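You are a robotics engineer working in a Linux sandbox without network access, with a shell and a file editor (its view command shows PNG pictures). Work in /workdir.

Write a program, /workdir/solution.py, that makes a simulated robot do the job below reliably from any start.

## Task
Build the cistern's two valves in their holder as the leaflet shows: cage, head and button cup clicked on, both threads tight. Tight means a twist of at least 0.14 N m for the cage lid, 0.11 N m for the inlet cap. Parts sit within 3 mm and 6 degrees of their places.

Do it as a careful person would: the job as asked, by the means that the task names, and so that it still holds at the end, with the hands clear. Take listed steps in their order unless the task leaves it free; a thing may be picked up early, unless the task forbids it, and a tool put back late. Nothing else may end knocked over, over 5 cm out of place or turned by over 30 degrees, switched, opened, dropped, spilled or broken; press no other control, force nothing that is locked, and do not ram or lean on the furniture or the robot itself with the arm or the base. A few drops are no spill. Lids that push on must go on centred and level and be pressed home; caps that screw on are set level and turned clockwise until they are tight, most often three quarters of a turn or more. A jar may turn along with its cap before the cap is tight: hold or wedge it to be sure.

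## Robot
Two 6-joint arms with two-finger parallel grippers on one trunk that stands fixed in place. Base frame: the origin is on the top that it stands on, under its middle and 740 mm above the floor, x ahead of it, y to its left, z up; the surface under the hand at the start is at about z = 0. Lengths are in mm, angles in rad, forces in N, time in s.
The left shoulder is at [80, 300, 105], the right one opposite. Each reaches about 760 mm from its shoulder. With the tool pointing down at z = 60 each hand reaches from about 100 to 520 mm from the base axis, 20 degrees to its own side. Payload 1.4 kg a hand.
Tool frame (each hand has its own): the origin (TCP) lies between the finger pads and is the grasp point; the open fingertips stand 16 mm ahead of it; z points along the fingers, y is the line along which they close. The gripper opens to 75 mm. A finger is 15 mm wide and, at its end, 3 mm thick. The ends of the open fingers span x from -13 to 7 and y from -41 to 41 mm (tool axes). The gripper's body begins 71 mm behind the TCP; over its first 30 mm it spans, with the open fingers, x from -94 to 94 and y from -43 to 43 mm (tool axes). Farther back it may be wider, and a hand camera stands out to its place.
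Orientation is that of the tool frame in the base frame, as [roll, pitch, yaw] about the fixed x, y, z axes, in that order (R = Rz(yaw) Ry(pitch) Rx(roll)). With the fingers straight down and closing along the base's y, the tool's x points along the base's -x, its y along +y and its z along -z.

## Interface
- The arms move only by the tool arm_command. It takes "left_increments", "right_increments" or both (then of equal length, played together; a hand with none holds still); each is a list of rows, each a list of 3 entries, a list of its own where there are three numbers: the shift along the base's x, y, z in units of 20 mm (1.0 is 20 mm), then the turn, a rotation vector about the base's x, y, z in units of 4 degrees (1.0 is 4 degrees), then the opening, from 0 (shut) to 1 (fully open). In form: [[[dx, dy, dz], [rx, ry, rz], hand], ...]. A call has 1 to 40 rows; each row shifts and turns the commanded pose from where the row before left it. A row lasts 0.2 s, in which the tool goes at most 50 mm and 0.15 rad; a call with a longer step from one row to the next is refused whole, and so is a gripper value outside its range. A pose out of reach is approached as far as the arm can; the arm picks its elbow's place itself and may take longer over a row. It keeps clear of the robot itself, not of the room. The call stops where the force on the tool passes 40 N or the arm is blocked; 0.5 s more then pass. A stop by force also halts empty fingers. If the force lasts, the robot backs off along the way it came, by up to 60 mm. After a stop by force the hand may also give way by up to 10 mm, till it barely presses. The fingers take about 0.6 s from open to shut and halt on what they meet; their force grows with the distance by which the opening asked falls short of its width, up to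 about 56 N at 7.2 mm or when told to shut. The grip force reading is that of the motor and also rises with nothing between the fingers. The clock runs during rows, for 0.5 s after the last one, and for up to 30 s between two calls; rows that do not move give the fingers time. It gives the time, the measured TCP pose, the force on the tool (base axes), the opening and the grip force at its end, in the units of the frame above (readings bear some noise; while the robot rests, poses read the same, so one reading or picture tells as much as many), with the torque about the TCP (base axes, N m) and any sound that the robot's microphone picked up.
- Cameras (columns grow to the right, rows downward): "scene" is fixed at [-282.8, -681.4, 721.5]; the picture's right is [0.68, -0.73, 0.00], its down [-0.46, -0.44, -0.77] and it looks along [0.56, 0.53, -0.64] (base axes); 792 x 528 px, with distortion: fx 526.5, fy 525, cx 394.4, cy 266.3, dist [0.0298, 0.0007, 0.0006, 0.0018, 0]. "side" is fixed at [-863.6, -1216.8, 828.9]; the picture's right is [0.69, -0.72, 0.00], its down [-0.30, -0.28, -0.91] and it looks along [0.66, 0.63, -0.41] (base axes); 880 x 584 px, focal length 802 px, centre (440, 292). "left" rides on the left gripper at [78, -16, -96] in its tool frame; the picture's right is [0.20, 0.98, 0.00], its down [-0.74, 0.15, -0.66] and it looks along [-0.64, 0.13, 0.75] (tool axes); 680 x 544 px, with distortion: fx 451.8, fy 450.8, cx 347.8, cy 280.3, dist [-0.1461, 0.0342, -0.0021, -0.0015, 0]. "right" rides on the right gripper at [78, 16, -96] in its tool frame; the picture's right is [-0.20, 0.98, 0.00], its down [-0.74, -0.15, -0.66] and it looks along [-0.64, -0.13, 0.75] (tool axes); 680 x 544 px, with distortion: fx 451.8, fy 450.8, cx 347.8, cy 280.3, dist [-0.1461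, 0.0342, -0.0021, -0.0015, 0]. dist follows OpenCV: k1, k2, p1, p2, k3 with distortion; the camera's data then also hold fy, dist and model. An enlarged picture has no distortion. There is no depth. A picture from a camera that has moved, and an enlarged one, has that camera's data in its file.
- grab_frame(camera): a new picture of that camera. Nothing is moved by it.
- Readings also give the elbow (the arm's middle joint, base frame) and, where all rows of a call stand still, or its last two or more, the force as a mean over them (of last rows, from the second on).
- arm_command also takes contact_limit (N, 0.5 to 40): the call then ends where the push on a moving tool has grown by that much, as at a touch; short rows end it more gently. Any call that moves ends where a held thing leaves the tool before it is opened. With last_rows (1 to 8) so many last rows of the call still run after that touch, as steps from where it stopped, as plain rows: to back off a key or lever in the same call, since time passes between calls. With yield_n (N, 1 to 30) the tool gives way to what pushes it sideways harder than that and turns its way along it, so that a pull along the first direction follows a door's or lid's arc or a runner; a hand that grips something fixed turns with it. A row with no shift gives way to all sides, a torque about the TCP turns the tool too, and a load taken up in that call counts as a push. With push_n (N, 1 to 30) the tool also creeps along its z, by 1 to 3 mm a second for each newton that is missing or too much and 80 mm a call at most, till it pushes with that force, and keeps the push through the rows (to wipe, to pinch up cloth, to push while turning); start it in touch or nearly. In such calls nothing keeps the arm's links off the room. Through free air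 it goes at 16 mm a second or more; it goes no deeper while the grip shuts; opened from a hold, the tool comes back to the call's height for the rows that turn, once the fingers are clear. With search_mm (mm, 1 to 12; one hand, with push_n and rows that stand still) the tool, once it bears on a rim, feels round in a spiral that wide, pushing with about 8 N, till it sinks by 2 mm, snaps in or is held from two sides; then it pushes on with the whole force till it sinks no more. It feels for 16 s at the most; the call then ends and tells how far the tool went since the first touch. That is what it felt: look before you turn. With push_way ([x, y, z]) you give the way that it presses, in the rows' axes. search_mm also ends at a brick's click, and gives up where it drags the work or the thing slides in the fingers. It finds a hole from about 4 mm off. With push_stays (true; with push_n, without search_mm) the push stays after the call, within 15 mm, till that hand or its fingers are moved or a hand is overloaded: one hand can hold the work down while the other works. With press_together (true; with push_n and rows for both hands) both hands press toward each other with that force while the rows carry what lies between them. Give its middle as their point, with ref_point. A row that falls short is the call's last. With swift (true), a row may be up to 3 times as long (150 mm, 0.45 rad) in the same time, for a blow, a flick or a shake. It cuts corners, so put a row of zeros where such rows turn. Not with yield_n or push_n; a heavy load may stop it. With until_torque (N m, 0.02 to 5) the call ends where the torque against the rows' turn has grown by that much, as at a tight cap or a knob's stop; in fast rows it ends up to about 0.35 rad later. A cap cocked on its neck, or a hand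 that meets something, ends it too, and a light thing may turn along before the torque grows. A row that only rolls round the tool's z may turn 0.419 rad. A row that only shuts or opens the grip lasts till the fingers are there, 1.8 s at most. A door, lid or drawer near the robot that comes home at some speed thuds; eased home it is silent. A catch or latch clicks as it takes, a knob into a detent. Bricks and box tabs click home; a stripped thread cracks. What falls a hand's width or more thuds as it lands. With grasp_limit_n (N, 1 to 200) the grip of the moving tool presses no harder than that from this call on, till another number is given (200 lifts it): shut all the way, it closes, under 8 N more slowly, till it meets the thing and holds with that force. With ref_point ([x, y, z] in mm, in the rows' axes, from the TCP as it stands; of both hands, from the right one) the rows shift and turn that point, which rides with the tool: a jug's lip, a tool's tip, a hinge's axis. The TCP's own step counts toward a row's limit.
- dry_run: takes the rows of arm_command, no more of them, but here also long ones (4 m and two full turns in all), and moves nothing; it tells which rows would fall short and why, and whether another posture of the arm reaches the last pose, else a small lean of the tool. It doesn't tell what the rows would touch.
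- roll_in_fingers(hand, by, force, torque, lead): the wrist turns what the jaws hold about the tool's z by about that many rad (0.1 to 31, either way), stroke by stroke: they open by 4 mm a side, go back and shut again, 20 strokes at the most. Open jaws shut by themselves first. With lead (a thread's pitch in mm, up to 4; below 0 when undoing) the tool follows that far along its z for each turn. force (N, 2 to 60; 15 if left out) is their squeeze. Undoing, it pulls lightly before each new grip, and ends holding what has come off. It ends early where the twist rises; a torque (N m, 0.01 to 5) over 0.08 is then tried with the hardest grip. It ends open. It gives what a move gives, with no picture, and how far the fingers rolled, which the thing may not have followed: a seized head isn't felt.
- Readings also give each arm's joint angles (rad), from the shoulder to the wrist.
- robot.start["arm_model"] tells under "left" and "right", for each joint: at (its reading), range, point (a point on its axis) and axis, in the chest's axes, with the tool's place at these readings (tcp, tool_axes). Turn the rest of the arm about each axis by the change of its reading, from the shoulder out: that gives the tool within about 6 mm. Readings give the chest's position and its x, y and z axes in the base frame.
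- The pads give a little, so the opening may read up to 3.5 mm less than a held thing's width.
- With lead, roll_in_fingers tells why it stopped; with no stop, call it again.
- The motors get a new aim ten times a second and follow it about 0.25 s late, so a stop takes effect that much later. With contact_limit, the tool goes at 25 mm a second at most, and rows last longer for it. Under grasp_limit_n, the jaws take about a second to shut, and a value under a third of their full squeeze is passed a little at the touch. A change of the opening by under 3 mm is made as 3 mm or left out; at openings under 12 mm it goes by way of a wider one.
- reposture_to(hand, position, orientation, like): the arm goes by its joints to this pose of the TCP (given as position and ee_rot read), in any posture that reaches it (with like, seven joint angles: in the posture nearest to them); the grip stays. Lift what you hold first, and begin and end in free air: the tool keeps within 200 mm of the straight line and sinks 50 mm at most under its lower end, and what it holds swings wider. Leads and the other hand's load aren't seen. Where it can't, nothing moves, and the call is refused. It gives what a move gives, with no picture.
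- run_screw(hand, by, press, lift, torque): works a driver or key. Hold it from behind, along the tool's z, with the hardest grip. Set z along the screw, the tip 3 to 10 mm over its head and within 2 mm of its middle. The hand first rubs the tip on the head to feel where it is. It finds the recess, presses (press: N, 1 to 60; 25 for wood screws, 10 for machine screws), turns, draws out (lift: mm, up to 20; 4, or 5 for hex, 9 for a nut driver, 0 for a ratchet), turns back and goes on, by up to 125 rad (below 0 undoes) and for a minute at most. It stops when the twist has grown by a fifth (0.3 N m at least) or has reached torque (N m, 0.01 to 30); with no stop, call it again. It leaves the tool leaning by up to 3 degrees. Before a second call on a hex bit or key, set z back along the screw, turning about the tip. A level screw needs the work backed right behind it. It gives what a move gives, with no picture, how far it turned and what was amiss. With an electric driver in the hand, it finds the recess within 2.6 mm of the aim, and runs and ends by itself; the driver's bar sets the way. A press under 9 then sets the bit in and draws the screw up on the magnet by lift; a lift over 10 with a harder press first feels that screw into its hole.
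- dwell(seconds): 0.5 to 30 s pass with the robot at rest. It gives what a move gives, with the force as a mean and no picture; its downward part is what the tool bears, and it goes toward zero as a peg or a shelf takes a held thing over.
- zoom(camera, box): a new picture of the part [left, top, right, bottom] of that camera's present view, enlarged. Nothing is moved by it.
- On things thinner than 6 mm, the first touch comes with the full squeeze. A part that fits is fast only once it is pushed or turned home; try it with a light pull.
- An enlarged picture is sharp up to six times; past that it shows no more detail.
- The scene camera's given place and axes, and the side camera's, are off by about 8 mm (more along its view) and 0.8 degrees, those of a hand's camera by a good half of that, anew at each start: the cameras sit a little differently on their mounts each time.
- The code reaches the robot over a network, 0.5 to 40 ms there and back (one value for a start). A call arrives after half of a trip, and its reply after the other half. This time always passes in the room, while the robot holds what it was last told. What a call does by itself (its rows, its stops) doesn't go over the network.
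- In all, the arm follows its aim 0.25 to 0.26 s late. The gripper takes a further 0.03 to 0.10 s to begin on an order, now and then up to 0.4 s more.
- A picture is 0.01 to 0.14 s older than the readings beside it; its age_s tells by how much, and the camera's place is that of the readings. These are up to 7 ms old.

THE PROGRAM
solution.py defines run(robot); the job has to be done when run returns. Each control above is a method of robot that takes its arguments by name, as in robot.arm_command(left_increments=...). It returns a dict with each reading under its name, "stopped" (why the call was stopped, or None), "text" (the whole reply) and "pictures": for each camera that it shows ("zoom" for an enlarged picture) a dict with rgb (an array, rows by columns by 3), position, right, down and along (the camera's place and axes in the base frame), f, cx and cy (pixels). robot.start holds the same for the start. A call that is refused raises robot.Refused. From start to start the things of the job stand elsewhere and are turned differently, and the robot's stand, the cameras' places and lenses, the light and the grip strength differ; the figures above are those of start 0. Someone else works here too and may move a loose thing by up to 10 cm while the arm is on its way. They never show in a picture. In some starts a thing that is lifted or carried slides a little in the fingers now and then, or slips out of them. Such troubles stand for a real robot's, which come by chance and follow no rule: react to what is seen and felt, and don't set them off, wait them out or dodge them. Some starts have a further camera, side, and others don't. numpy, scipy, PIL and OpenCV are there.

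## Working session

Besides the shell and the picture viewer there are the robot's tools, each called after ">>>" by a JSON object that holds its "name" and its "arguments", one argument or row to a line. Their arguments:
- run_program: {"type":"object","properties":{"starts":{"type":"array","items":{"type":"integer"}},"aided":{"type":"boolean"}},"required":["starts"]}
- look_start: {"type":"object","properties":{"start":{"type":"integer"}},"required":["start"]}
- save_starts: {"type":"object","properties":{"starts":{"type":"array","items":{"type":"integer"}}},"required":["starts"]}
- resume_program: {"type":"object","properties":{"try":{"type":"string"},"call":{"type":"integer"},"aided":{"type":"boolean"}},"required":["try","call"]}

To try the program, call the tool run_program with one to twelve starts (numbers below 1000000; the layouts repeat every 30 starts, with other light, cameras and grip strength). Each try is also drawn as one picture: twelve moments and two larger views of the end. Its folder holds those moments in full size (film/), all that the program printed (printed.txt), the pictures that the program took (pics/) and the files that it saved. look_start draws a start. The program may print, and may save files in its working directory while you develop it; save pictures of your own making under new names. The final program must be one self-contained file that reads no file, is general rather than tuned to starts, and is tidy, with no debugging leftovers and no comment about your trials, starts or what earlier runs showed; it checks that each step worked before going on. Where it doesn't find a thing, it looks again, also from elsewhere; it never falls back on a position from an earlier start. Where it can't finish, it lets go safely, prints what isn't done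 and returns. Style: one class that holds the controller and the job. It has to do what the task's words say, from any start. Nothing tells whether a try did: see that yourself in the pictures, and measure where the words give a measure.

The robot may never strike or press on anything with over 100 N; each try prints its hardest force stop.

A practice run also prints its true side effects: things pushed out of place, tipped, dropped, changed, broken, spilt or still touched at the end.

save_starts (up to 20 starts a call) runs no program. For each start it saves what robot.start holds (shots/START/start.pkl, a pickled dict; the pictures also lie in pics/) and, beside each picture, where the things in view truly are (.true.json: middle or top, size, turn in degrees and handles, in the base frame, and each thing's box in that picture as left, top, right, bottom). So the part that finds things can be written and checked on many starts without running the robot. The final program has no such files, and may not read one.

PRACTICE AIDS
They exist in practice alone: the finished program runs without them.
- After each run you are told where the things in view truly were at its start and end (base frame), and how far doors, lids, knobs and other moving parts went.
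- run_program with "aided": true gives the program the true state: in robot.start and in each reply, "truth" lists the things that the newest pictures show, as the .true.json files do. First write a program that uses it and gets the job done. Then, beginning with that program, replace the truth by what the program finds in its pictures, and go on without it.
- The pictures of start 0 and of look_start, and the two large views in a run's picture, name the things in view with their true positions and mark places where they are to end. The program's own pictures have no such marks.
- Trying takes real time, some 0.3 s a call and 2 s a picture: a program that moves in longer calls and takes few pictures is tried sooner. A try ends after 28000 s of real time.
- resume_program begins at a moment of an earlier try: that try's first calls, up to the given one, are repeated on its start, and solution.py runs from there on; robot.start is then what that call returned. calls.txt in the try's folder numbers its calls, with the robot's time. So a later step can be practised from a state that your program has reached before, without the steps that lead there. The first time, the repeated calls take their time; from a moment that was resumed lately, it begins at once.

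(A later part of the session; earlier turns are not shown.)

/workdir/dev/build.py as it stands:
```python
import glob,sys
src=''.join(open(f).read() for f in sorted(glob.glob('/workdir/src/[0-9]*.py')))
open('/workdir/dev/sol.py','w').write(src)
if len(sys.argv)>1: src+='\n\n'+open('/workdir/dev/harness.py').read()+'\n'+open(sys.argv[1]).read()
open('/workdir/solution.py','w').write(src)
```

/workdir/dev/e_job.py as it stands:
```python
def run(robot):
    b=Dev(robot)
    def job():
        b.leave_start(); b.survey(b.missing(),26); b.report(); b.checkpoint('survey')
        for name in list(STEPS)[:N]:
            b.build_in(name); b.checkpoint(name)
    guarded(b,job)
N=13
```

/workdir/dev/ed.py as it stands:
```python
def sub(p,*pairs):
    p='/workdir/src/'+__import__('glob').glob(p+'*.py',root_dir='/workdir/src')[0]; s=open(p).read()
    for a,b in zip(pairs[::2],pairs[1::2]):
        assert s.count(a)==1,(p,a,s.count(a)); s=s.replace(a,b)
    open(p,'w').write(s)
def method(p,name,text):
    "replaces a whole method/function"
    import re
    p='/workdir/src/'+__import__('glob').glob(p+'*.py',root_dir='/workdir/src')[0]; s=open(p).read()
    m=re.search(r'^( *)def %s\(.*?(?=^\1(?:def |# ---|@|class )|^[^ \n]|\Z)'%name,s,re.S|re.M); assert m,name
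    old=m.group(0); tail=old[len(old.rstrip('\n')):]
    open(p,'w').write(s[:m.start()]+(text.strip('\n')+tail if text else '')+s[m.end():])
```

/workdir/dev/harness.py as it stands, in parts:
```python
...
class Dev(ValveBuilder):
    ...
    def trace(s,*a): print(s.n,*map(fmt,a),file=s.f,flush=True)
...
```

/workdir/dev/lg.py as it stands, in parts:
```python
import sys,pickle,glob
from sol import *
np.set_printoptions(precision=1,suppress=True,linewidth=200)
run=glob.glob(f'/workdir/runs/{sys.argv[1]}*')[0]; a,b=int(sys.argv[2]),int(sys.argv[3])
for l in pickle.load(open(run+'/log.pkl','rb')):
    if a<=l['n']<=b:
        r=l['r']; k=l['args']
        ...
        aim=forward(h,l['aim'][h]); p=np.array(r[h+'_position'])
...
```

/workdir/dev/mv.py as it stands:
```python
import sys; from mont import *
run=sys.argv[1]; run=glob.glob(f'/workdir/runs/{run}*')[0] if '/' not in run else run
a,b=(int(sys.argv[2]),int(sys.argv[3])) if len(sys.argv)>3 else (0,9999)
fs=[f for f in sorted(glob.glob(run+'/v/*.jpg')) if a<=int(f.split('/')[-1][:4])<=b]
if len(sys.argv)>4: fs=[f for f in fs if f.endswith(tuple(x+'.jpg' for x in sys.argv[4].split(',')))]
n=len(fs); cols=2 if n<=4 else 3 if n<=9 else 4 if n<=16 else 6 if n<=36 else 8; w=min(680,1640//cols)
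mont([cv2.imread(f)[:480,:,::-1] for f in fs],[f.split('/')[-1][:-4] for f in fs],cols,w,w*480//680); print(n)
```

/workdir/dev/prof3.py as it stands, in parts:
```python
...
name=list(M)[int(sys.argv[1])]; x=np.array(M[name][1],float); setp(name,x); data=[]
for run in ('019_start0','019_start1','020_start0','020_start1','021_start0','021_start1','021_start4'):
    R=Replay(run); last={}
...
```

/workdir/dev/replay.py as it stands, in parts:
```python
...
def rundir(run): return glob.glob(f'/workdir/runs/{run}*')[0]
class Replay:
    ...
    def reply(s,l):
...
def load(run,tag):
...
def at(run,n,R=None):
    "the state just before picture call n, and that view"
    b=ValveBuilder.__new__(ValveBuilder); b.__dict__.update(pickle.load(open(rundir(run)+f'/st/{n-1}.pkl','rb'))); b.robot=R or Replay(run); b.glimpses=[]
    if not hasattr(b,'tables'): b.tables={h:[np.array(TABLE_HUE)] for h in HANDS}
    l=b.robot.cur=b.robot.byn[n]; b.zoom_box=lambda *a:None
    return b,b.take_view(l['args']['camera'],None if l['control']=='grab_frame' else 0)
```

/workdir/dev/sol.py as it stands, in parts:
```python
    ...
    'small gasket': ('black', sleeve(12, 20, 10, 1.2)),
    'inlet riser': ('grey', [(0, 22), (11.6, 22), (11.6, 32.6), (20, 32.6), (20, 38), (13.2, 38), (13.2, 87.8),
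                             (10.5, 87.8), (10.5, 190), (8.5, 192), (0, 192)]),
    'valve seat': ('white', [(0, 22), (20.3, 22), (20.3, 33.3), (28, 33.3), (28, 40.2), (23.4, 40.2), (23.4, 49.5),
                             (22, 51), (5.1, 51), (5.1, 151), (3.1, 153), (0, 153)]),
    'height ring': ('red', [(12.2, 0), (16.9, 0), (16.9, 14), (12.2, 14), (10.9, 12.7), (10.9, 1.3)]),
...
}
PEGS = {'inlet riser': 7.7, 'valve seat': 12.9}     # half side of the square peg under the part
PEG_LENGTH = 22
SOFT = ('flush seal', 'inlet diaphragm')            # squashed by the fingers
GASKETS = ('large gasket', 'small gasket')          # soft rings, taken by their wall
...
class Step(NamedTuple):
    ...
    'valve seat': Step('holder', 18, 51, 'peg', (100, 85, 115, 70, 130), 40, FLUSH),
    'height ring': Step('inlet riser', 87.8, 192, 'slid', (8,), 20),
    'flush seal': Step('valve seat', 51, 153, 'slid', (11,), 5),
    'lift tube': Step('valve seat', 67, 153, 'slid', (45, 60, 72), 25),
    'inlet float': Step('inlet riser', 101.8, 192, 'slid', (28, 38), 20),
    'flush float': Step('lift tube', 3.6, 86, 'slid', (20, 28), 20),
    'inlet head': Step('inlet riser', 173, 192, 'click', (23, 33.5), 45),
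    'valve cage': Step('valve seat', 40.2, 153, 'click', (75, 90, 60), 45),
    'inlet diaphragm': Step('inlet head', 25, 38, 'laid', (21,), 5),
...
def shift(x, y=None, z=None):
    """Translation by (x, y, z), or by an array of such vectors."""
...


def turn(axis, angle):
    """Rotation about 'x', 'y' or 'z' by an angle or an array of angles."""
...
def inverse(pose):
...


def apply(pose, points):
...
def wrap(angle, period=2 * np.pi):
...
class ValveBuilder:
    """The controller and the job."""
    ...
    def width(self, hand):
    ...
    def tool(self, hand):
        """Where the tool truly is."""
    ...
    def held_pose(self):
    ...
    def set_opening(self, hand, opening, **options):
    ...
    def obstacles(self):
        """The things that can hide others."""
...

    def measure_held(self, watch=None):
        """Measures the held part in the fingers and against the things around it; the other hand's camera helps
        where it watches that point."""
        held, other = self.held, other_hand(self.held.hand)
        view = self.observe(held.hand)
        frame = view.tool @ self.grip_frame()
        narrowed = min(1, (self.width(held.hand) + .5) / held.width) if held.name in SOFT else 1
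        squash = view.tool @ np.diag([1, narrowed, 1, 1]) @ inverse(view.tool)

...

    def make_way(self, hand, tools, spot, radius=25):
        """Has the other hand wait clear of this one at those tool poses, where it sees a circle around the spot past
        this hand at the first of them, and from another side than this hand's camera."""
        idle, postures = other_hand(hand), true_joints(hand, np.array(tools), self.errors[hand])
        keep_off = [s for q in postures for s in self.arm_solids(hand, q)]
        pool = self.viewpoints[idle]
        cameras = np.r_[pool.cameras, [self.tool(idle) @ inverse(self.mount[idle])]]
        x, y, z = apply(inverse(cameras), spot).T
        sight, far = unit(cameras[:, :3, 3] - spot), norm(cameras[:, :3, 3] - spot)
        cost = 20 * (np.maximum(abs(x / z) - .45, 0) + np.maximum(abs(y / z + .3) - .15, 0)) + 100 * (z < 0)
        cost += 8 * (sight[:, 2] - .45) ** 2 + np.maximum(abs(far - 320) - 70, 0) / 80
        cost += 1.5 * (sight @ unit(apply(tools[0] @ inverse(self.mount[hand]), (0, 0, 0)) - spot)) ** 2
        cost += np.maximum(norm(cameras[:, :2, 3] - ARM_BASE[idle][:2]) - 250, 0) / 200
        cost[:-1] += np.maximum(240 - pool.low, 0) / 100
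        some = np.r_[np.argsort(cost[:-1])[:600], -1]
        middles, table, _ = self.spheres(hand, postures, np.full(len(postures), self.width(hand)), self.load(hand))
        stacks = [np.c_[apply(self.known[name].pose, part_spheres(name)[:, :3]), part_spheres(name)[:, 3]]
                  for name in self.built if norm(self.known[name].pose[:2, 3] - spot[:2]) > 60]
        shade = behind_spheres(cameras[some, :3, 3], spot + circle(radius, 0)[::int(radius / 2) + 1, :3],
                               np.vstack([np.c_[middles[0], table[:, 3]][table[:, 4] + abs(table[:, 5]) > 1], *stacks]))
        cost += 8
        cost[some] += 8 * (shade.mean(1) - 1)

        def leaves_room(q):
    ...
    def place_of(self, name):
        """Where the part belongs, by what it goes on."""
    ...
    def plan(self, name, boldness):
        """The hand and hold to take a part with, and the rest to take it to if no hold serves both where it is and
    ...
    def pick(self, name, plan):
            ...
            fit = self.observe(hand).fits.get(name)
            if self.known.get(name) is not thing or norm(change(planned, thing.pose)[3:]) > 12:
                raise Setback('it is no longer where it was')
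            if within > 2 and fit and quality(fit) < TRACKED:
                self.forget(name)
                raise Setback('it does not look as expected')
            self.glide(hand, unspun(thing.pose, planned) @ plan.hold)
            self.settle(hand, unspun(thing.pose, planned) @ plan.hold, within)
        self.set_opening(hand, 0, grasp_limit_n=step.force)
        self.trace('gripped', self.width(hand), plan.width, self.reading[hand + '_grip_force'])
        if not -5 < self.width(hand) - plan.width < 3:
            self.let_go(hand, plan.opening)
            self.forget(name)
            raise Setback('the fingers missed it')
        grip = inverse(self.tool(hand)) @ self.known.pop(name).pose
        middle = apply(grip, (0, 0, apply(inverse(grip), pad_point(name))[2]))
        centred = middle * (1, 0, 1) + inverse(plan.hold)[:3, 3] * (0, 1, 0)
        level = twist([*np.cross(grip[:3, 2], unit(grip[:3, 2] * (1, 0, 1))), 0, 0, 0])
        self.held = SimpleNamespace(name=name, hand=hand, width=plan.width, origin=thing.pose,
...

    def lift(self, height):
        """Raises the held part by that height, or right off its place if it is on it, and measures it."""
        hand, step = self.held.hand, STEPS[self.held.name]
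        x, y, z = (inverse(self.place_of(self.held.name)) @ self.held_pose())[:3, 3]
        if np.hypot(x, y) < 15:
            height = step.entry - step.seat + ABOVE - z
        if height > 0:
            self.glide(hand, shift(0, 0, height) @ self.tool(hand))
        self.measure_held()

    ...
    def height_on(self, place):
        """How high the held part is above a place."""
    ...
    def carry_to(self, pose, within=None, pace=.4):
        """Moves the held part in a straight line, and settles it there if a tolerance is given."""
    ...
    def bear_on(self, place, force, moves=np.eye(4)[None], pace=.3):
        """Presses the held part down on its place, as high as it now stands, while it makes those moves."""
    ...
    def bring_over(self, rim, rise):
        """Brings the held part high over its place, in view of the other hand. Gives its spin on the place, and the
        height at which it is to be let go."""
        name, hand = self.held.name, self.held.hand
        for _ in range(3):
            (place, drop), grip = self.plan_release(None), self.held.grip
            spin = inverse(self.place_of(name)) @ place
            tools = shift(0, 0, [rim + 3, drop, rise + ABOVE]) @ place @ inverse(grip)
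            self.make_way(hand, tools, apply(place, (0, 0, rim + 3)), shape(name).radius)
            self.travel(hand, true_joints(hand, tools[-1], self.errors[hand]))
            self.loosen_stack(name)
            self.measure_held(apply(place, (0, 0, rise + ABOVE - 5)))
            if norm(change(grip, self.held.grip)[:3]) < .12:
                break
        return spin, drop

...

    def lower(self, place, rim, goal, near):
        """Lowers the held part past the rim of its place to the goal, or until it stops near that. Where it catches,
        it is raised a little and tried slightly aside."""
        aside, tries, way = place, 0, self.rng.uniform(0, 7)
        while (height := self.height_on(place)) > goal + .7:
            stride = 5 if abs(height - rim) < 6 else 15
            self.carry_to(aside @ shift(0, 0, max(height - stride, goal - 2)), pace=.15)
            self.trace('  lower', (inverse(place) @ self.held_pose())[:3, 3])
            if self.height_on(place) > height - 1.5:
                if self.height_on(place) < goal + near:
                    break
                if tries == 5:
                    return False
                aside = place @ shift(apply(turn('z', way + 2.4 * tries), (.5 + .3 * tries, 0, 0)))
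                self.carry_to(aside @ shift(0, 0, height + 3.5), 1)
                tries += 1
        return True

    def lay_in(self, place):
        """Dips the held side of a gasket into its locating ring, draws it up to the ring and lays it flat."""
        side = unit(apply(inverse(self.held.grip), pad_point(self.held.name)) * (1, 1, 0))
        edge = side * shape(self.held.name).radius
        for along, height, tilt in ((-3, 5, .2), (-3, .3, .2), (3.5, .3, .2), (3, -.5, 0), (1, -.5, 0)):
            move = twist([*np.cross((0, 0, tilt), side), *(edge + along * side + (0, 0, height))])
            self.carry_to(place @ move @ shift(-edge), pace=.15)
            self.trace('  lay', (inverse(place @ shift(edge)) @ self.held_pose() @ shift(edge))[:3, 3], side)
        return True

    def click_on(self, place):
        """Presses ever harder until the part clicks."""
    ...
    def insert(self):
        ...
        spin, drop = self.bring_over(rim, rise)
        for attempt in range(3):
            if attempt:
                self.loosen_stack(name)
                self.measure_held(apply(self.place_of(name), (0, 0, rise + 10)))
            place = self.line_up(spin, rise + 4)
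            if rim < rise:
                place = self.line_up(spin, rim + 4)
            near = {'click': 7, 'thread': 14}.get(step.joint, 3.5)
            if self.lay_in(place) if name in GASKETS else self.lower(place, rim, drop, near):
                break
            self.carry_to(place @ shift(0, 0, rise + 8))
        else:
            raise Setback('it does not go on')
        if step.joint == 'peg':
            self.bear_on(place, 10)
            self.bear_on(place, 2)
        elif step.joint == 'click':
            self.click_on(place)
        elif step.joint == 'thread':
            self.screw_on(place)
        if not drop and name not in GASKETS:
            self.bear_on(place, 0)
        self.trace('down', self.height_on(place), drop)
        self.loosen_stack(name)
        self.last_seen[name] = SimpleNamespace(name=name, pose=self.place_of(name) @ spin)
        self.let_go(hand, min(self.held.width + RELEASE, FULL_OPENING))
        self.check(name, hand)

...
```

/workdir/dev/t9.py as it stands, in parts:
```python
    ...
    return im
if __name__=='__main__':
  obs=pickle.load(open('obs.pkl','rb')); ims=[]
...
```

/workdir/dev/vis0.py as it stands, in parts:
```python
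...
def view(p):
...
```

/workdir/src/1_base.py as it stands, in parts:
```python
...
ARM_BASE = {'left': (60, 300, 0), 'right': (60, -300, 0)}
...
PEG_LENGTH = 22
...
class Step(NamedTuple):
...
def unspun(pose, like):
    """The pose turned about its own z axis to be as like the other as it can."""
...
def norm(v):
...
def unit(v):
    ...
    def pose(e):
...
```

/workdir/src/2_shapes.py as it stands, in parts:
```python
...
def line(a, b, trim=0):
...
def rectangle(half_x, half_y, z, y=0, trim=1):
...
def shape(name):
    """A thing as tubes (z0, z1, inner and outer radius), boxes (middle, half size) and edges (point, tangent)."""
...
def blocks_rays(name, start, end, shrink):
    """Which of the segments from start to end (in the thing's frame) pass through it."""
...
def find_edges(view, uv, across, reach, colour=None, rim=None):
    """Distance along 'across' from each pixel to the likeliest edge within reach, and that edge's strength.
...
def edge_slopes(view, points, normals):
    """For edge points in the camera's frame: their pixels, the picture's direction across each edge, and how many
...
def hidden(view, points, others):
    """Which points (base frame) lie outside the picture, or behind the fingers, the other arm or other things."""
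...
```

View /workdir/pics/m1.png

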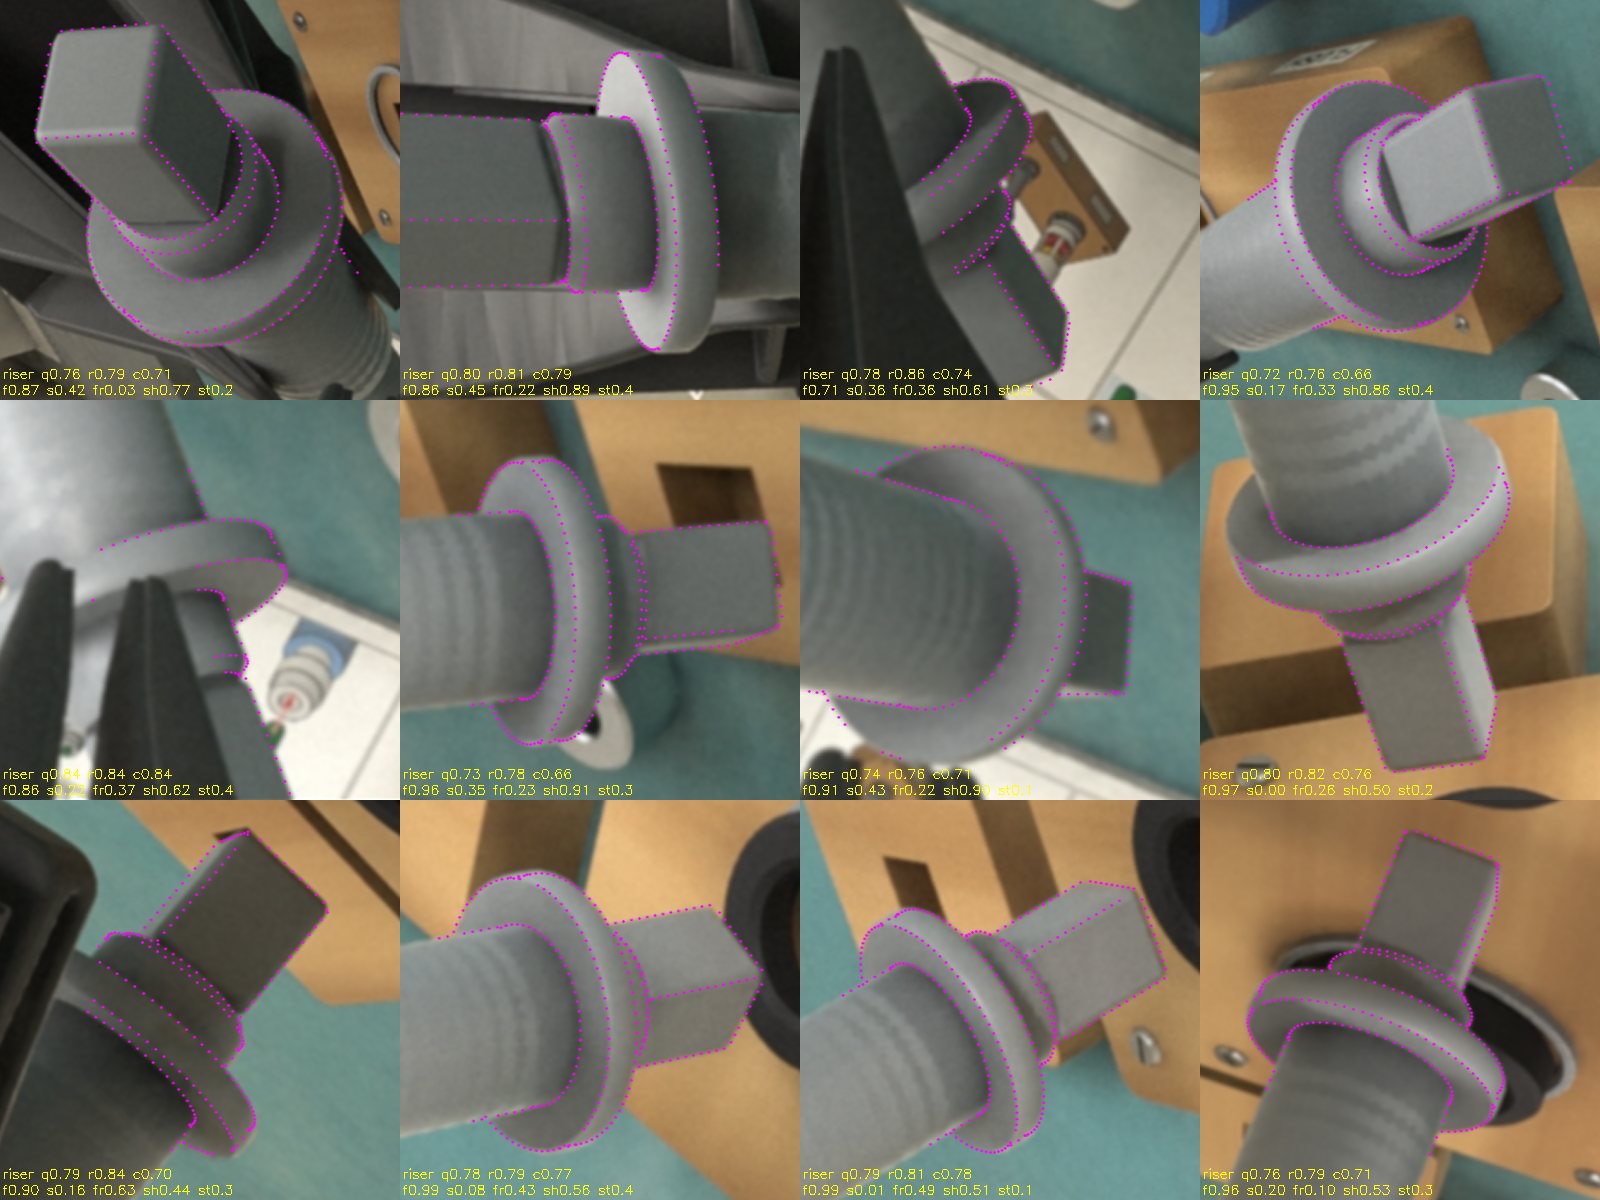

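```bash
cd /workdir/dev; export OMP_NUM_THREADS=1; python lg.py 021_start0 590 594; python lg.py 021_start0 606 630 | grep -v 'grab\|zoom'; python lg.py 021_start0 700 712| grep -v 'grab\|zoom'; tail -12 ../runs/021_start0/out.txt | cut -c1-150; python ov.py 3 530 42 021_start0:609,614,615,620,621,647
```

```text
590 build_in/pick/glide r 1 pos [319.8  49.   25.7] aim-pos [ 0.6 -3.6 -3. ] F [0.8 0.6 1.3] w 41.5/43 g0 
591 build_in/pick/settle r 1 pos [321.1  47.   24.1] aim-pos [-0.4 -2.7 -2.5] F [0.5 0.5 0.9] w 41.5/43 g0 
592 build_in/pick/set_opening r 2 pos [321.4  45.8  24.6] aim-pos [-0.7 -1.5 -3. ] F [ 0.  -0.2 -0.1] w 13.2/0 g6 
593 pick/let_go/set_opening r 2 pos [321.6  45.9  24.7] aim-pos [-0.9 -1.6 -3.1] F [-1.1  0.6 -0.2] w 42.2/43 g0 
594 pick/let_go/glide r 5 pos [284.   44.9  63.3] aim-pos [-2.5 -0.   0.1] F [ 0.8  0.9 -0.9] w 42.2/43 g0 
606 build_in/pick/settle r 1 pos [319.9  46.2  19.6] aim-pos [-0.4 -2.4 -0.8] F [-1.   0.6 -0.3] w 42.2/43 g0 
607 build_in/pick/set_opening r 2 pos [320.3  46.   21.9] aim-pos [-0.8 -2.2 -3.1] F [-1.  -2.3  0. ] w 18.5/0 g0 
608 pick/lift/glide r 4 pos [320.   46.   67.1] aim-pos [ 0.8 -1.5  0.3] F [-0.2 -2.5 -1.7] w 15.5/0 g7 
610 make_way/take_post/travel l 36 pos [287.2 157.2 377.6] aim-pos [ 0.3  0.5 -0.3] F [0.1 0.6 0. ] w 3.8/4 g0 
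611 insert/bring_over/make_way l 2 pos [287.2 157.2 377.6] aim-pos [ 0.3  0.5 -0.3] F [0.9 0.1 1.1] w 3.8/4 g0 
613 insert/bring_over/travel r 13 pos [379.8 -93.7 224.2] aim-pos [-0.3 -2.1 -2.7] F [ 0.2 -0.1 -0.5] w 15.5/0 g6 
616 line_up/carry_to/glide r 2 pos [376.7 -94.6 202.3] aim-pos [-0.9 -0.4 -1.3] F [ 1.2 -0.1  1.1] w 15.5/0 g6 
619 line_up/carry_to/glide r 1 pos [375.5 -92.3 202.2] aim-pos [-0.7 -0.6 -0.7] F [ 0.  -0.2 -0.8] w 15.5/0 g7 
622 lower/carry_to/glide r 1 pos [375.7 -92.5 197.9] aim-pos [-0.6 -1.4 -1.6] F [1.3 0.6 1.3] w 15.5/0 g6 
623 lower/carry_to/glide r 1 pos [375.8 -92.4 195.5] aim-pos [-0.9 -1.3 -3.6] F [2.  2.8 2.5] w 17.0/0 g10 
624 lower/carry_to/glide r 1 pos [377.3 -91.9 195.2] aim-pos [-2.1 -1.5 -6.9] F [0.9 1.  3. ] w 17.8/0 g9 
625 lower/carry_to/glide r 1 pos [375.1 -91.8 197. ] aim-pos [ 0.7 -1.1  0.9] F [ 0.  -1.1 -3.3] w 17.8/0 g10 
626 lower/carry_to/settle r 1 pos [375.4 -92.1 197.4] aim-pos [ 0.6 -2.3  1.8] F [0.2 0.9 0.4] w 17.8/0 g9 
627 lower/carry_to/settle r 1 pos [375.1 -93.3 198.3] aim-pos [ 1.1 -1.3  1.7] F [1.2 1.6 0.4] w 17.8/0 g8 
628 lower/carry_to/glide r 1 pos [376.4 -93.4 195.1] aim-pos [-0.3 -0.8 -2.1] F [-1.7 -2.5 -2.6] w 17.8/0 g9 
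629 lower/carry_to/glide r 1 pos [377.6 -91.3 195.3] aim-pos [-1.8 -2.4 -5.8] F [0.9 1.1 4. ] w 17.8/0 g9 
630 lower/carry_to/glide r 1 pos [374.1 -93.6 197.5] aim-pos [0.6 0.3 1.9] F [-1.2 -1.9 -1.6] w 17.8/0 g9 
700 lower/carry_to/settle r 1 pos [375.3 -95.1 197.5] aim-pos [-0.6 -2.7  1.3] F [1.4 0.8 1.5] w 17.8/0 g10 
701 lower/carry_to/glide r 1 pos [376.3 -93.6 194.6] aim-pos [-1.7 -3.4 -1.1] F [1.9 1.4 1.6] w 17.8/0 g9 
702 lower/carry_to/glide r 2 pos [376.  -95.1 194.2] aim-pos [-1.3 -2.1 -3.7] F [-0.1  0.8  0.9] w 17.8/0 g9 
703 insert/carry_to/glide r 1 pos [376.5 -94.3 206.4] aim-pos [ 0.3 -2.2  0.8] F [-2.5 -2.7 -3.8] w 17.8/0 g9 
704 dwell None
705 build_in/lift/glide r 2 pos [376.9 -95.7 223.6] aim-pos [ 0.7 -0.8  0.8] F [-2.  -1.9 -2.8] w 17.8/0 g9 
707 make_way/take_post/travel l 19 pos [209.2 177.1 159. ] aim-pos [ 0.3  0.1 -0.8] F [ 0.1 -0.4  1.7] w 3.8/4 g0 
708 set_aside/put_down/make_way l 2 pos [209.1 177.3 159.1] aim-pos [ 0.4 -0.1 -0.9] F [ 1.1 -0.3 -0.4] w 3.8/4 g0 
710 set_aside/put_down/travel r 14 pos [215.2 -58.7  61.8] aim-pos [-1.6 -3.4 -3.5] F [ 0.9  0.3 -0.5] w 18.0/0 g6 
712 put_down/carry_to/glide r 17 pos [220.9 -56.5  57.3] aim-pos [  8.4  -5.5 -24.3] F [0.3 0.3 0.4] w 0.0/0 g43 stopped in row 5 (right hand): the held thing left the tool; the commanded pose is now the measured one
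694   lower [ 1.4  0.5 98.2]
695   lower [ 2.4 -0.  97.4]
697   lower [ 1.8  1.3 98. ]
698   lower [ 3.3  2.5 98.1]
701   lower [ 0.6  1.1 98.2]
702   lower [ 0.4 -0.2 97.8]
703 SETBACK flush seal it does not go on
706  held r 0.85 dg 0.8d 0.2 
711  held r 0.75 dg 44.7d 9.2 
712 TEXT stopped in row 5 (right hand): the held thing left the tool; the commanded pose is now the measured one
712 SETBACK flush seal stopped in row 5 (right hand): the held thing left the tool; the commanded pose is now the measured one
712 Setback('flush seal')
```

View /workdir/pics/m1.png

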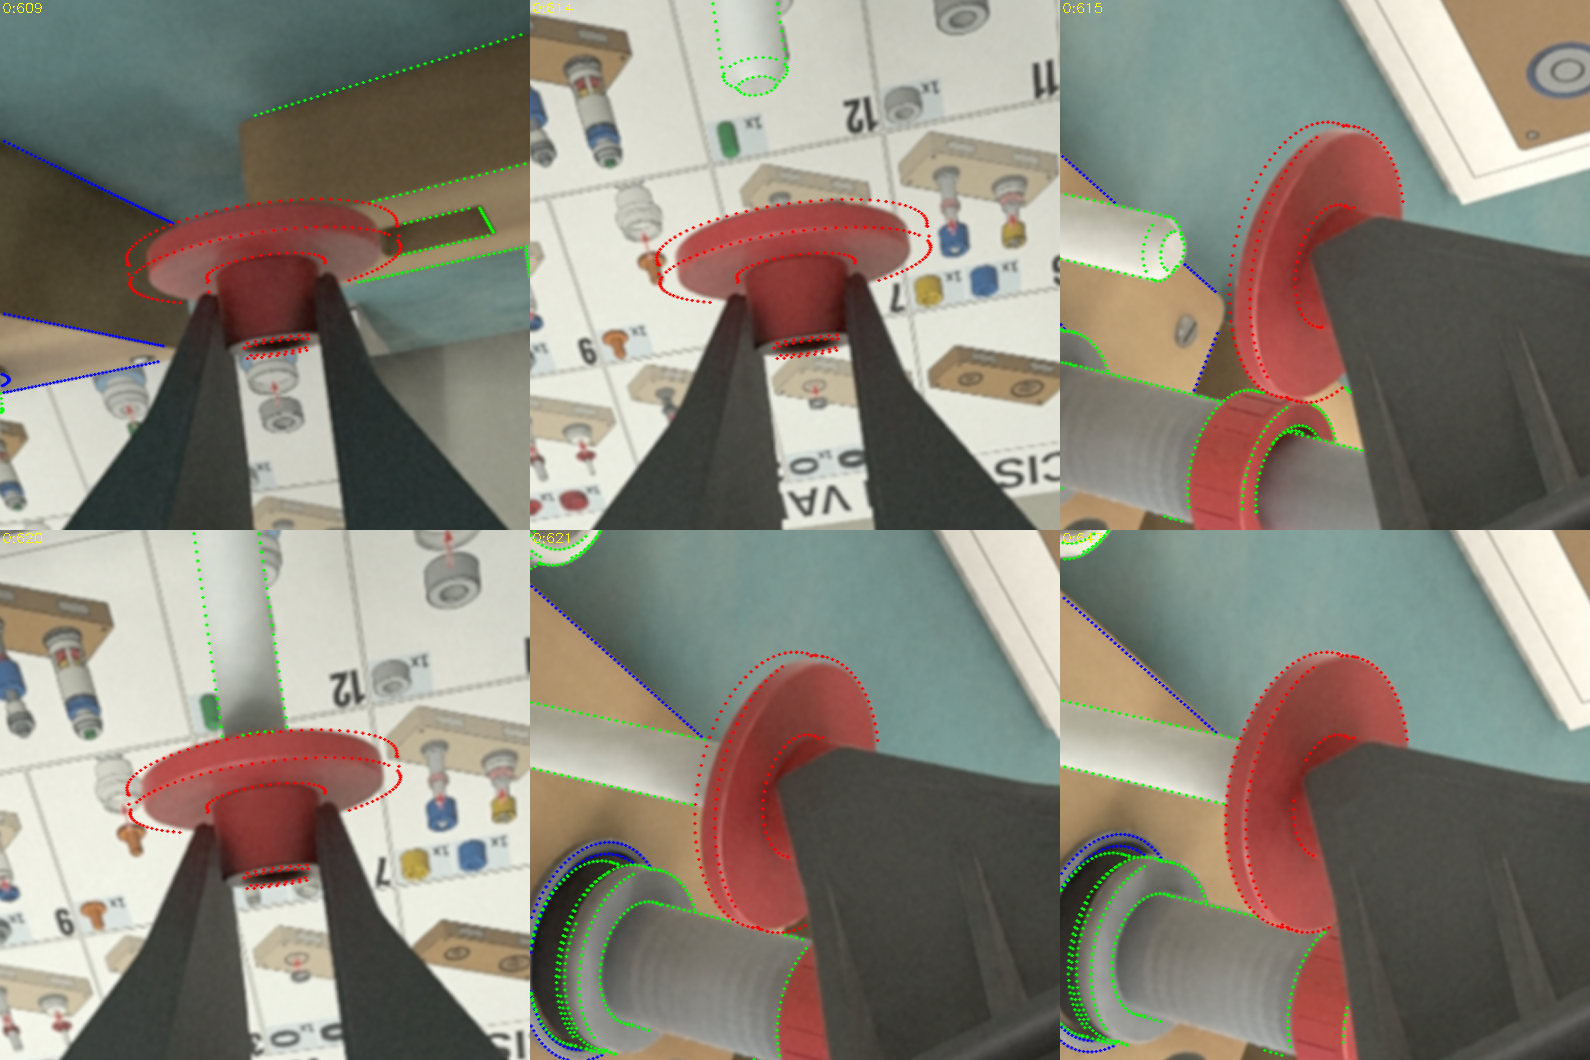

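```bash
cd /workdir/dev; export OMP_NUM_THREADS=1; python - <<'EOF'
from ed import *
sub('1',"""[(0, 22), (11.6, 22), (11.6, 32.6), (20, 32.6), (20, 38), (13.2, 38), (13.2, 87.8),
                             (10.5, 87.8), (10.5, 190), (8.5, 192), (0, 192)]),""","""[(0, 22), (10, 22), (11.5, 23.5), (11.5, 32), (19.6, 32), (19.6, 37.1), (13.1, 37.1),
                             (13.1, 87.1), (10.5, 87.1), (10.5, 190), (8.5, 192), (0, 192)]),""",
"""[(0, 22), (20.3, 22), (20.3, 33.3), (28, 33.3), (28, 40.2), (23.4, 40.2), (23.4, 49.5),
                             (22, 51), (5.1, 51), (5.1, 151), (3.1, 153), (0, 153)]),""","""[(0, 22), (18.9, 22), (20.4, 23.5), (20.4, 33.3), (28, 33.3), (28, 40.6), (23.4, 40.6),
                             (23.4, 49.6), (22, 51), (5.1, 51), (5.1, 150.8), (2.9, 153), (0, 153)]),""",
"{'inlet riser': 7.7, 'valve seat': 12.9}","{'inlet riser': 7.5, 'valve seat': 12.8}",
"Step('inlet riser', 87.8,","Step('inlet riser', 87,","Step('inlet riser', 101.8,","Step('inlet riser', 101,","Step('valve seat', 40.2,","Step('valve seat', 41,",
"'slid', (11,), 5)","'slid', (11,), 1.5)")
method('7','lower','''
    def lower(self, place, rim, goal, near):
        """Lowers the held part past the rim of its place to the goal, or until it stops near that. Where it catches,
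        it is pressed and then, if that does not help, raised a little and tried slightly aside."""
        aside, tries, force, way = place, 0, 0, self.rng.uniform(0, 7)
        wiggle = turn('z', [0, .06, 0, -.06, 0] if self.held.name in PEGS else [0])
        while (height := self.height_on(place)) > goal + .7:
            at_rim = height > rim - 6
            if force:
                self.bear_on(aside, force, wiggle if at_rim else wiggle[:1])
            else:
                stride = 5 if abs(height - rim) < 6 else 15
                self.carry_to(aside @ shift(0, 0, max(height - stride, goal - 2)), pace=.15)
            self.trace('  lower', force, (inverse(place) @ self.held_pose())[:3, 3], self.width(self.held.hand))
            if self.height_on(place) < height - 1.5:
                force = 0
            elif self.height_on(place) < goal + near and (force or not at_rim):
                break
            elif force < (8 if at_rim else 16):
                force += 4
            elif tries == 5 or not at_rim:
                return False
            else:
                aside = place @ shift(apply(turn('z', way + 2.4 * tries), (.5 + .3 * tries, 0, 0)))
                self.bear_on(place, 0)
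                self.carry_to(aside @ shift(0, 0, rim + 3), 1)
                tries, force = tries + 1, 0
        return True
''')
method('7','lay_in','')
sub('7',"if self.lay_in(place) if name in GASKETS else self.lower(place, rim, drop, near):","if self.lower(place, rim, drop, near):",
"near = {'click': 7, 'thread': 14}.get(step.joint, 3.5)","near = {'click': 7, 'thread': 14}.get(step.joint, 2 if name in GASKETS else 3.5)",
"        if not drop and name not in GASKETS:\n","        if not drop:\n",
"""        self.set_opening(hand, 0, grasp_limit_n=step.force)
""","""        self.shut(hand, plan.width, step.force)
""",
"if not -5 < self.width(hand) - plan.width < 3:","if not -(7 if name in SOFT else 4) < self.width(hand) - plan.width < 3:",
"    def lift(self",'''    def shut(self, hand, width, force):
        """Closes the fingers on something of that width, and waits until they rest."""
        if force < 8:
            self.set_opening(hand, width + 6)
        for _ in range(4):
            before = self.width(hand)
            self.set_opening(hand, 0, grasp_limit_n=force)
            if force >= 8 or before - self.width(hand) < .3:
                break

    def lift(self''')
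EOF
python build.py e_job.py; sed -n '/def lower/,/def click_on/p' sol.py | tail -5; cat > t20.py <<'EOF'
from replay import *
# replay measure_held with the current code from the state before picture n
def again(run,n,R):
    b=ValveBuilder.__new__(ValveBuilder); b.__dict__.update(pickle.load(open(rundir(run)+f'/st/{n-1}.pkl','rb'))); b.glimpses=[]; b.zoom_box=lambda *a:None; k=[n]
    class Rb:
        start=R.start
        def grab_frame(s,camera,box=None): k[0]+=1; return R.reply(R.byn[k[0]-1])
        zoom=grab_frame
    b.robot=Rb(); b.trace=lambda *a:None
    return b
if __name__=='__main__':
  for run in ('021_start0','021_start1','021_start4'):
    R=Replay(run); grip=None; out=[]
    for l in R.shots:
        if l['control']=='zoom' and 'measure_held' in l['where'] and l['n']<220:
            b=again(run,l['n']-1,R)
            if b.held.name!='inlet riser': continue
            if grip is not None: b.held.grip=grip
            t=b.measure_held(0); grip=b.held.grip; d=inverse(b.place_of(t.name))@t.pose
            out.append('%d: %.1f (%.1f %.1f %.1f)'%(l['n'],np.degrees(wrap(np.arctan2(d[1,0],d[0,0]),np.pi/2)),*d[:3,3]))
    print(run,' | '.join(out))
EOF
python t20.py
```

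```text
                self.carry_to(aside @ shift(0, 0, rim + 3), 1)
                tries, force = tries + 1, 0
        return True

    def click_on(self, place):
021_start0 112: -7.7 (-2.0 1.4 55.4) | 118: -4.6 (0.9 0.6 35.9) | 121: -2.6 (0.2 -0.0 37.4) | 124: -3.3 (0.5 -1.1 26.1) | 149: -4.5 (-1.9 -2.8 40.2) | 154: -2.9 (1.3 -2.3 37.0) | 161: -2.1 (0.9 -0.3 36.6) | 165: -3.5 (0.3 -0.2 25.7) | 171: 0.3 (0.5 -0.4 26.4) | 175: -1.2 (0.2 -0.2 26.1) | 200: 1.3 (0.4 -3.3 41.5) | 205: -1.1 (1.1 -1.5 37.0) | 208: -2.3 (0.6 -2.3 37.7) | 211: -4.5 (0.2 -2.1 36.4) | 216: -2.9 (0.5 -0.7 25.9)
021_start1 126: -16.9 (-1.0 3.2 54.0) | 134: -22.1 (-1.3 0.1 36.1) | 138: -2.2 (-1.9 0.6 36.6) | 141: -0.7 (-1.3 -0.6 38.3) | 144: -7.3 (-0.3 -0.3 26.6) | 147: 14.6 (1.6 -1.3 26.8) | 151: -5.2 (-1.3 -0.3 27.6) | 180: -8.4 (-5.3 2.4 34.9) | 186: -6.3 (-1.2 0.3 35.8) | 191: -6.2 (-0.6 -0.7 37.0) | 196: -12.4 (-1.2 0.9 37.1) | 204: -4.6 (0.2 -0.2 29.2) | 212: 20.3 (0.1 0.1 27.6)
021_start4 103: 3.8 (-5.3 1.1 54.7) | 108: 1.2 (-1.9 1.4 38.1) | 111: 0.8 (-1.4 0.4 37.7) | 116: -11.6 (-0.5 1.1 38.3) | 124: -12.7 (0.4 -0.2 29.7) | 155: -11.3 (-5.1 -0.6 41.8) | 159: 1.7 (-2.0 0.4 37.0) | 167: 1.3 (-2.1 1.1 37.6) | 172: 0.8 (-1.7 0.1 38.6) | 175: 2.1 (-0.8 -0.2 29.1) | 197: 0.6 (-1.9 1.5 41.7) | 200: 0.5 (-1.5 0.1 37.3) | 203: 9.1 (-1.2 0.3 37.9) | 206: 1.9 (-2.1 0.3 37.7) | 209: 2.9 (-1.5 0.8 28.6) | 217: 1.2 (-0.8 -0.2 29.2)
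```

```bash
cd /workdir/dev; export OMP_NUM_THREADS=1; cat > t21.py <<'EOF'
from t20 import *
def spin_scores(view,name,pose,others,angles):
    half=PEGS[name]; eye=apply(inverse(pose),view.pose[:3,3]); out=[]
    edges=np.vstack(rectangle(half,half,0,trim=1.5)+[line((x,y,0),(x,y,PEG_LENGTH),1.5) for x in(-half,half) for y in(-half,half)])
    for a in angles:
        p=pose@turn('z',a); e=apply(inverse(p),view.pose[:3,3]); s=unit(e-edges[:,:3])
        seen=~blocks_rays(name,edges[:,:3]+.8*s,e,.3)&~hidden(view,apply(p,edges[:,:3]),others)
        rel=inverse(view.pose)@p; pts=apply(rel,edges[seen,:3])
        uv,across,_=edge_slopes(view,pts,np.cross(edges[seen,3:]@rel[:3,:3].T,pts))
        px=norm(rel[:3,3])/view.f
        off,st=find_edges(view,uv,across,4)
        out.append((np.minimum(st/4,1)*np.exp(-(off*px/.45)**2)).sum()/(seen.sum()+10))
    return np.array(out)
angles=np.radians(np.arange(-45,45,3))
if __name__=='__main__':
 for run in ('021_start0','021_start1','021_start4'):
    R=Replay(run); grip=None; ref=None; print(run)
    for l in R.shots:
        if l['control']=='zoom' and 'measure_held' in l['where'] and l['n']<220:
            b=again(run,l['n']-1,R)
            if b.held.name!='inlet riser': continue
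            if ref is None: ref=b.held.grip
            if grip is not None: b.held.grip=grip
            views=[]; tv=b.take_view
            b.take_view=lambda *a: views.append(tv(*a)) or views[-1]
            t=b.measure_held(0); grip=b.held.grip; f=views[-1].fits[t.name]
            base=unspun(f.pose,b.tool(b.held.hand)@ref); d=inverse(ref)@grip
            s=spin_scores(views[-1],t.name,base,[x for x in b.obstacles() if x.name!=t.name],angles)
            print(l['n'],'%5.1f h%.0f'%(np.degrees(wrap(np.arctan2(d[1,0],d[0,0]),np.pi/2)),b.height_on(b.place_of(t.name))),'best %3.0f'%np.degrees(angles[s.argmax()]),''.join(str(int(x*10)) for x in s))
EOF
python t21.py
```

```text
021_start0
112  -7.2 h56 best  -6 111110111112665421112111233221
118  -8.1 h36 best  -9 111111100112553311111222221111
121  -6.4 h38 best  -9 111111111112553322211233211111
124  -7.5 h26 best  -9 111111000001653211101134310001
149  -8.2 h41 best  -9 111111110112554321111233211011
154  -7.0 h37 best  -9 111111011112654321211233211111
161  -6.8 h37 best  -9 111111101112553311111233211111
165  -7.8 h26 best  -9 111111000002642212111134310000
171  -7.9 h27 best  -9 111111110002652111122321110111
175  -7.8 h26 best  -9 111111100002652111112332100111
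200  -7.9 h42 best  -9 111111111112543232343211111111
205  -6.9 h37 best  -9 111011101112553312112332110110
208  -7.0 h38 best  -9 111111111112654322211233210011
211  -8.7 h37 best  -9 111111111113544321111222211111
216  -7.7 h26 best  -9 111111110002653201101233210001
021_start1
126 -17.0 h54 best -18 221112344665545553211111121111
134 -17.3 h36 best -18 221111223545444444332111111211
138 -18.2 h36 best -21 233344446554422112111211112111
141 -14.8 h38 best -18 223444445666532111111221112111
144 -18.6 h26 best -18 111334556654432111212222111221
147 -17.8 h27 best -18 111111225642211221111233322111
151 -20.0 h27 best -21 223445546544431112111222222111
180 -19.6 h35 best -21 111234446655532211222121111111
186 -17.7 h36 best -18 122344556655432111111111112111
191 -15.6 h37 best -18 112234456666543211111111111111
196 -16.5 h37 best -18 111122345666554421111221111111
204 -20.3 h29 best -21 234445556554322222223222222212
212 -18.4 h28 best -18 223111125642132111233211122223
021_start4
103   3.5 h54 best   3 111111112333233465211111211111
108   4.7 h37 best  -6 111111111112343444211111111111
111   4.4 h37 best   3 111111111112333354211111111111
116  -8.1 h37 best  -6 111111111112552444211111111111
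124  -9.3 h29 best  -9 111111111113421344211111111111
155  -6.3 h41 best   3 111111111111353454211111111111
159   4.6 h36 best   6 111111111123334345311111111111
167   4.7 h37 best   6 111111111122333345211111111111
172   4.8 h37 best   6 111111111122343344211111111111
175   6.2 h29 best   6 111111111112332135310011101111
197   5.4 h41 best   6 111111111122334445311111111111
200   5.7 h37 best   6 111111111111344345211111111111
203   4.0 h37 best   6 111112332211223566211111111111
206   4.5 h37 best   6 111111211223323345311111111111
209   6.5 h28 best   6 111111111123322236300011111111
217   7.1 h29 best   6 111111121111233126411111111111
```

```bash
cd /workdir/dev; export OMP_NUM_THREADS=1; python - <<'EOF'
from ed import *
sub('5',"""        cost += np.maximum(norm(cameras[:, :2, 3] - ARM_BASE[idle][:2]) - 250, 0) / 200
""","""        cost += np.maximum(norm(cameras[:, :2, 3] - ARM_BASE[idle][:2]) - 250, 0) / 200
        if square:
            cost += 20 * np.maximum(abs(unit(sight @ self.known['holder'].pose[:3, :2])).max(1) - .9, 0)
""","def make_way(self, hand, tools, spot, radius=25):","def make_way(self, hand, tools, spot, radius=25, square=False):",
"""than this hand's camera.\"\"\"""","""than this hand's camera. A square peg's spin
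        shows only when it is seen across a corner.\"\"\"""")
sub('7',"apply(place, (0, 0, rim + 3)), shape(name).radius)","apply(place, (0, 0, rim + 3)), shape(name).radius, name in PEGS)")
EOF
python build.py e_job.py; grep known ../runs/021_start3/out.txt | tr ';' '\n' | grep riser; python - <<'EOF'
from replay import *
R=Replay('021_start3')
for l in R.shots:
    if l['n']>1:
        st=pickle.load(open(R.dir+'/st/%d.pkl'%(l['n']-1),'rb')); t=st['known'].get('inlet riser')
        if t and l['n'] in(24,26,28,80,82,84,108,106): print(l['n'],t.hits,t.quality,apply(t.pose,(0,0,96)),t.pose[:3,2])
EOF
ls ../runs/021_start3/v | tr '\n' ' '; python mv.py 021_start3 78 108 l,r
```

```text
 riser 2 0.76 [ 257 -469   11]
24 2 0.7567039654689856 [ 256.85 -469.61   10.58] [-0.55 -0.83 -0.  ]
80 2 0.7567039654689856 [ 257.07 -466.03   11.16] [-0.55 -0.83 -0.  ]
82 2 0.7567039654689856 [ 256.93 -466.22   11.13] [-0.55 -0.83 -0.  ]
0001l.jpg 0004r.jpg 0008r.jpg 0010l.jpg 0012r.jpg 0014l.jpg 0016r.jpg 0018r.jpg 0020r.jpg 0022r.jpg 0024l.jpg 0027l.jpg 0029r.jpg 0031r.jpg 0035r.jpg 0037r.jpg 0038lz.jpg 0044r.jpg 0045lz.jpg 0053r.jpg 0054lz.jpg 0056r.jpg 0058r.jpg 0063r.jpg 0065r.jpg 0066lz.jpg 0068r.jpg 0069lz.jpg 0077r.jpg 0078lz.jpg 0080r.jpg 0082r.jpg 0087r.jpg 0089r.jpg 0090lz.jpg 0093r.jpg 0094lz.jpg 0096r.jpg 0097lz.jpg 0105r.jpg 0106lz.jpg 0108r.jpg 8
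```

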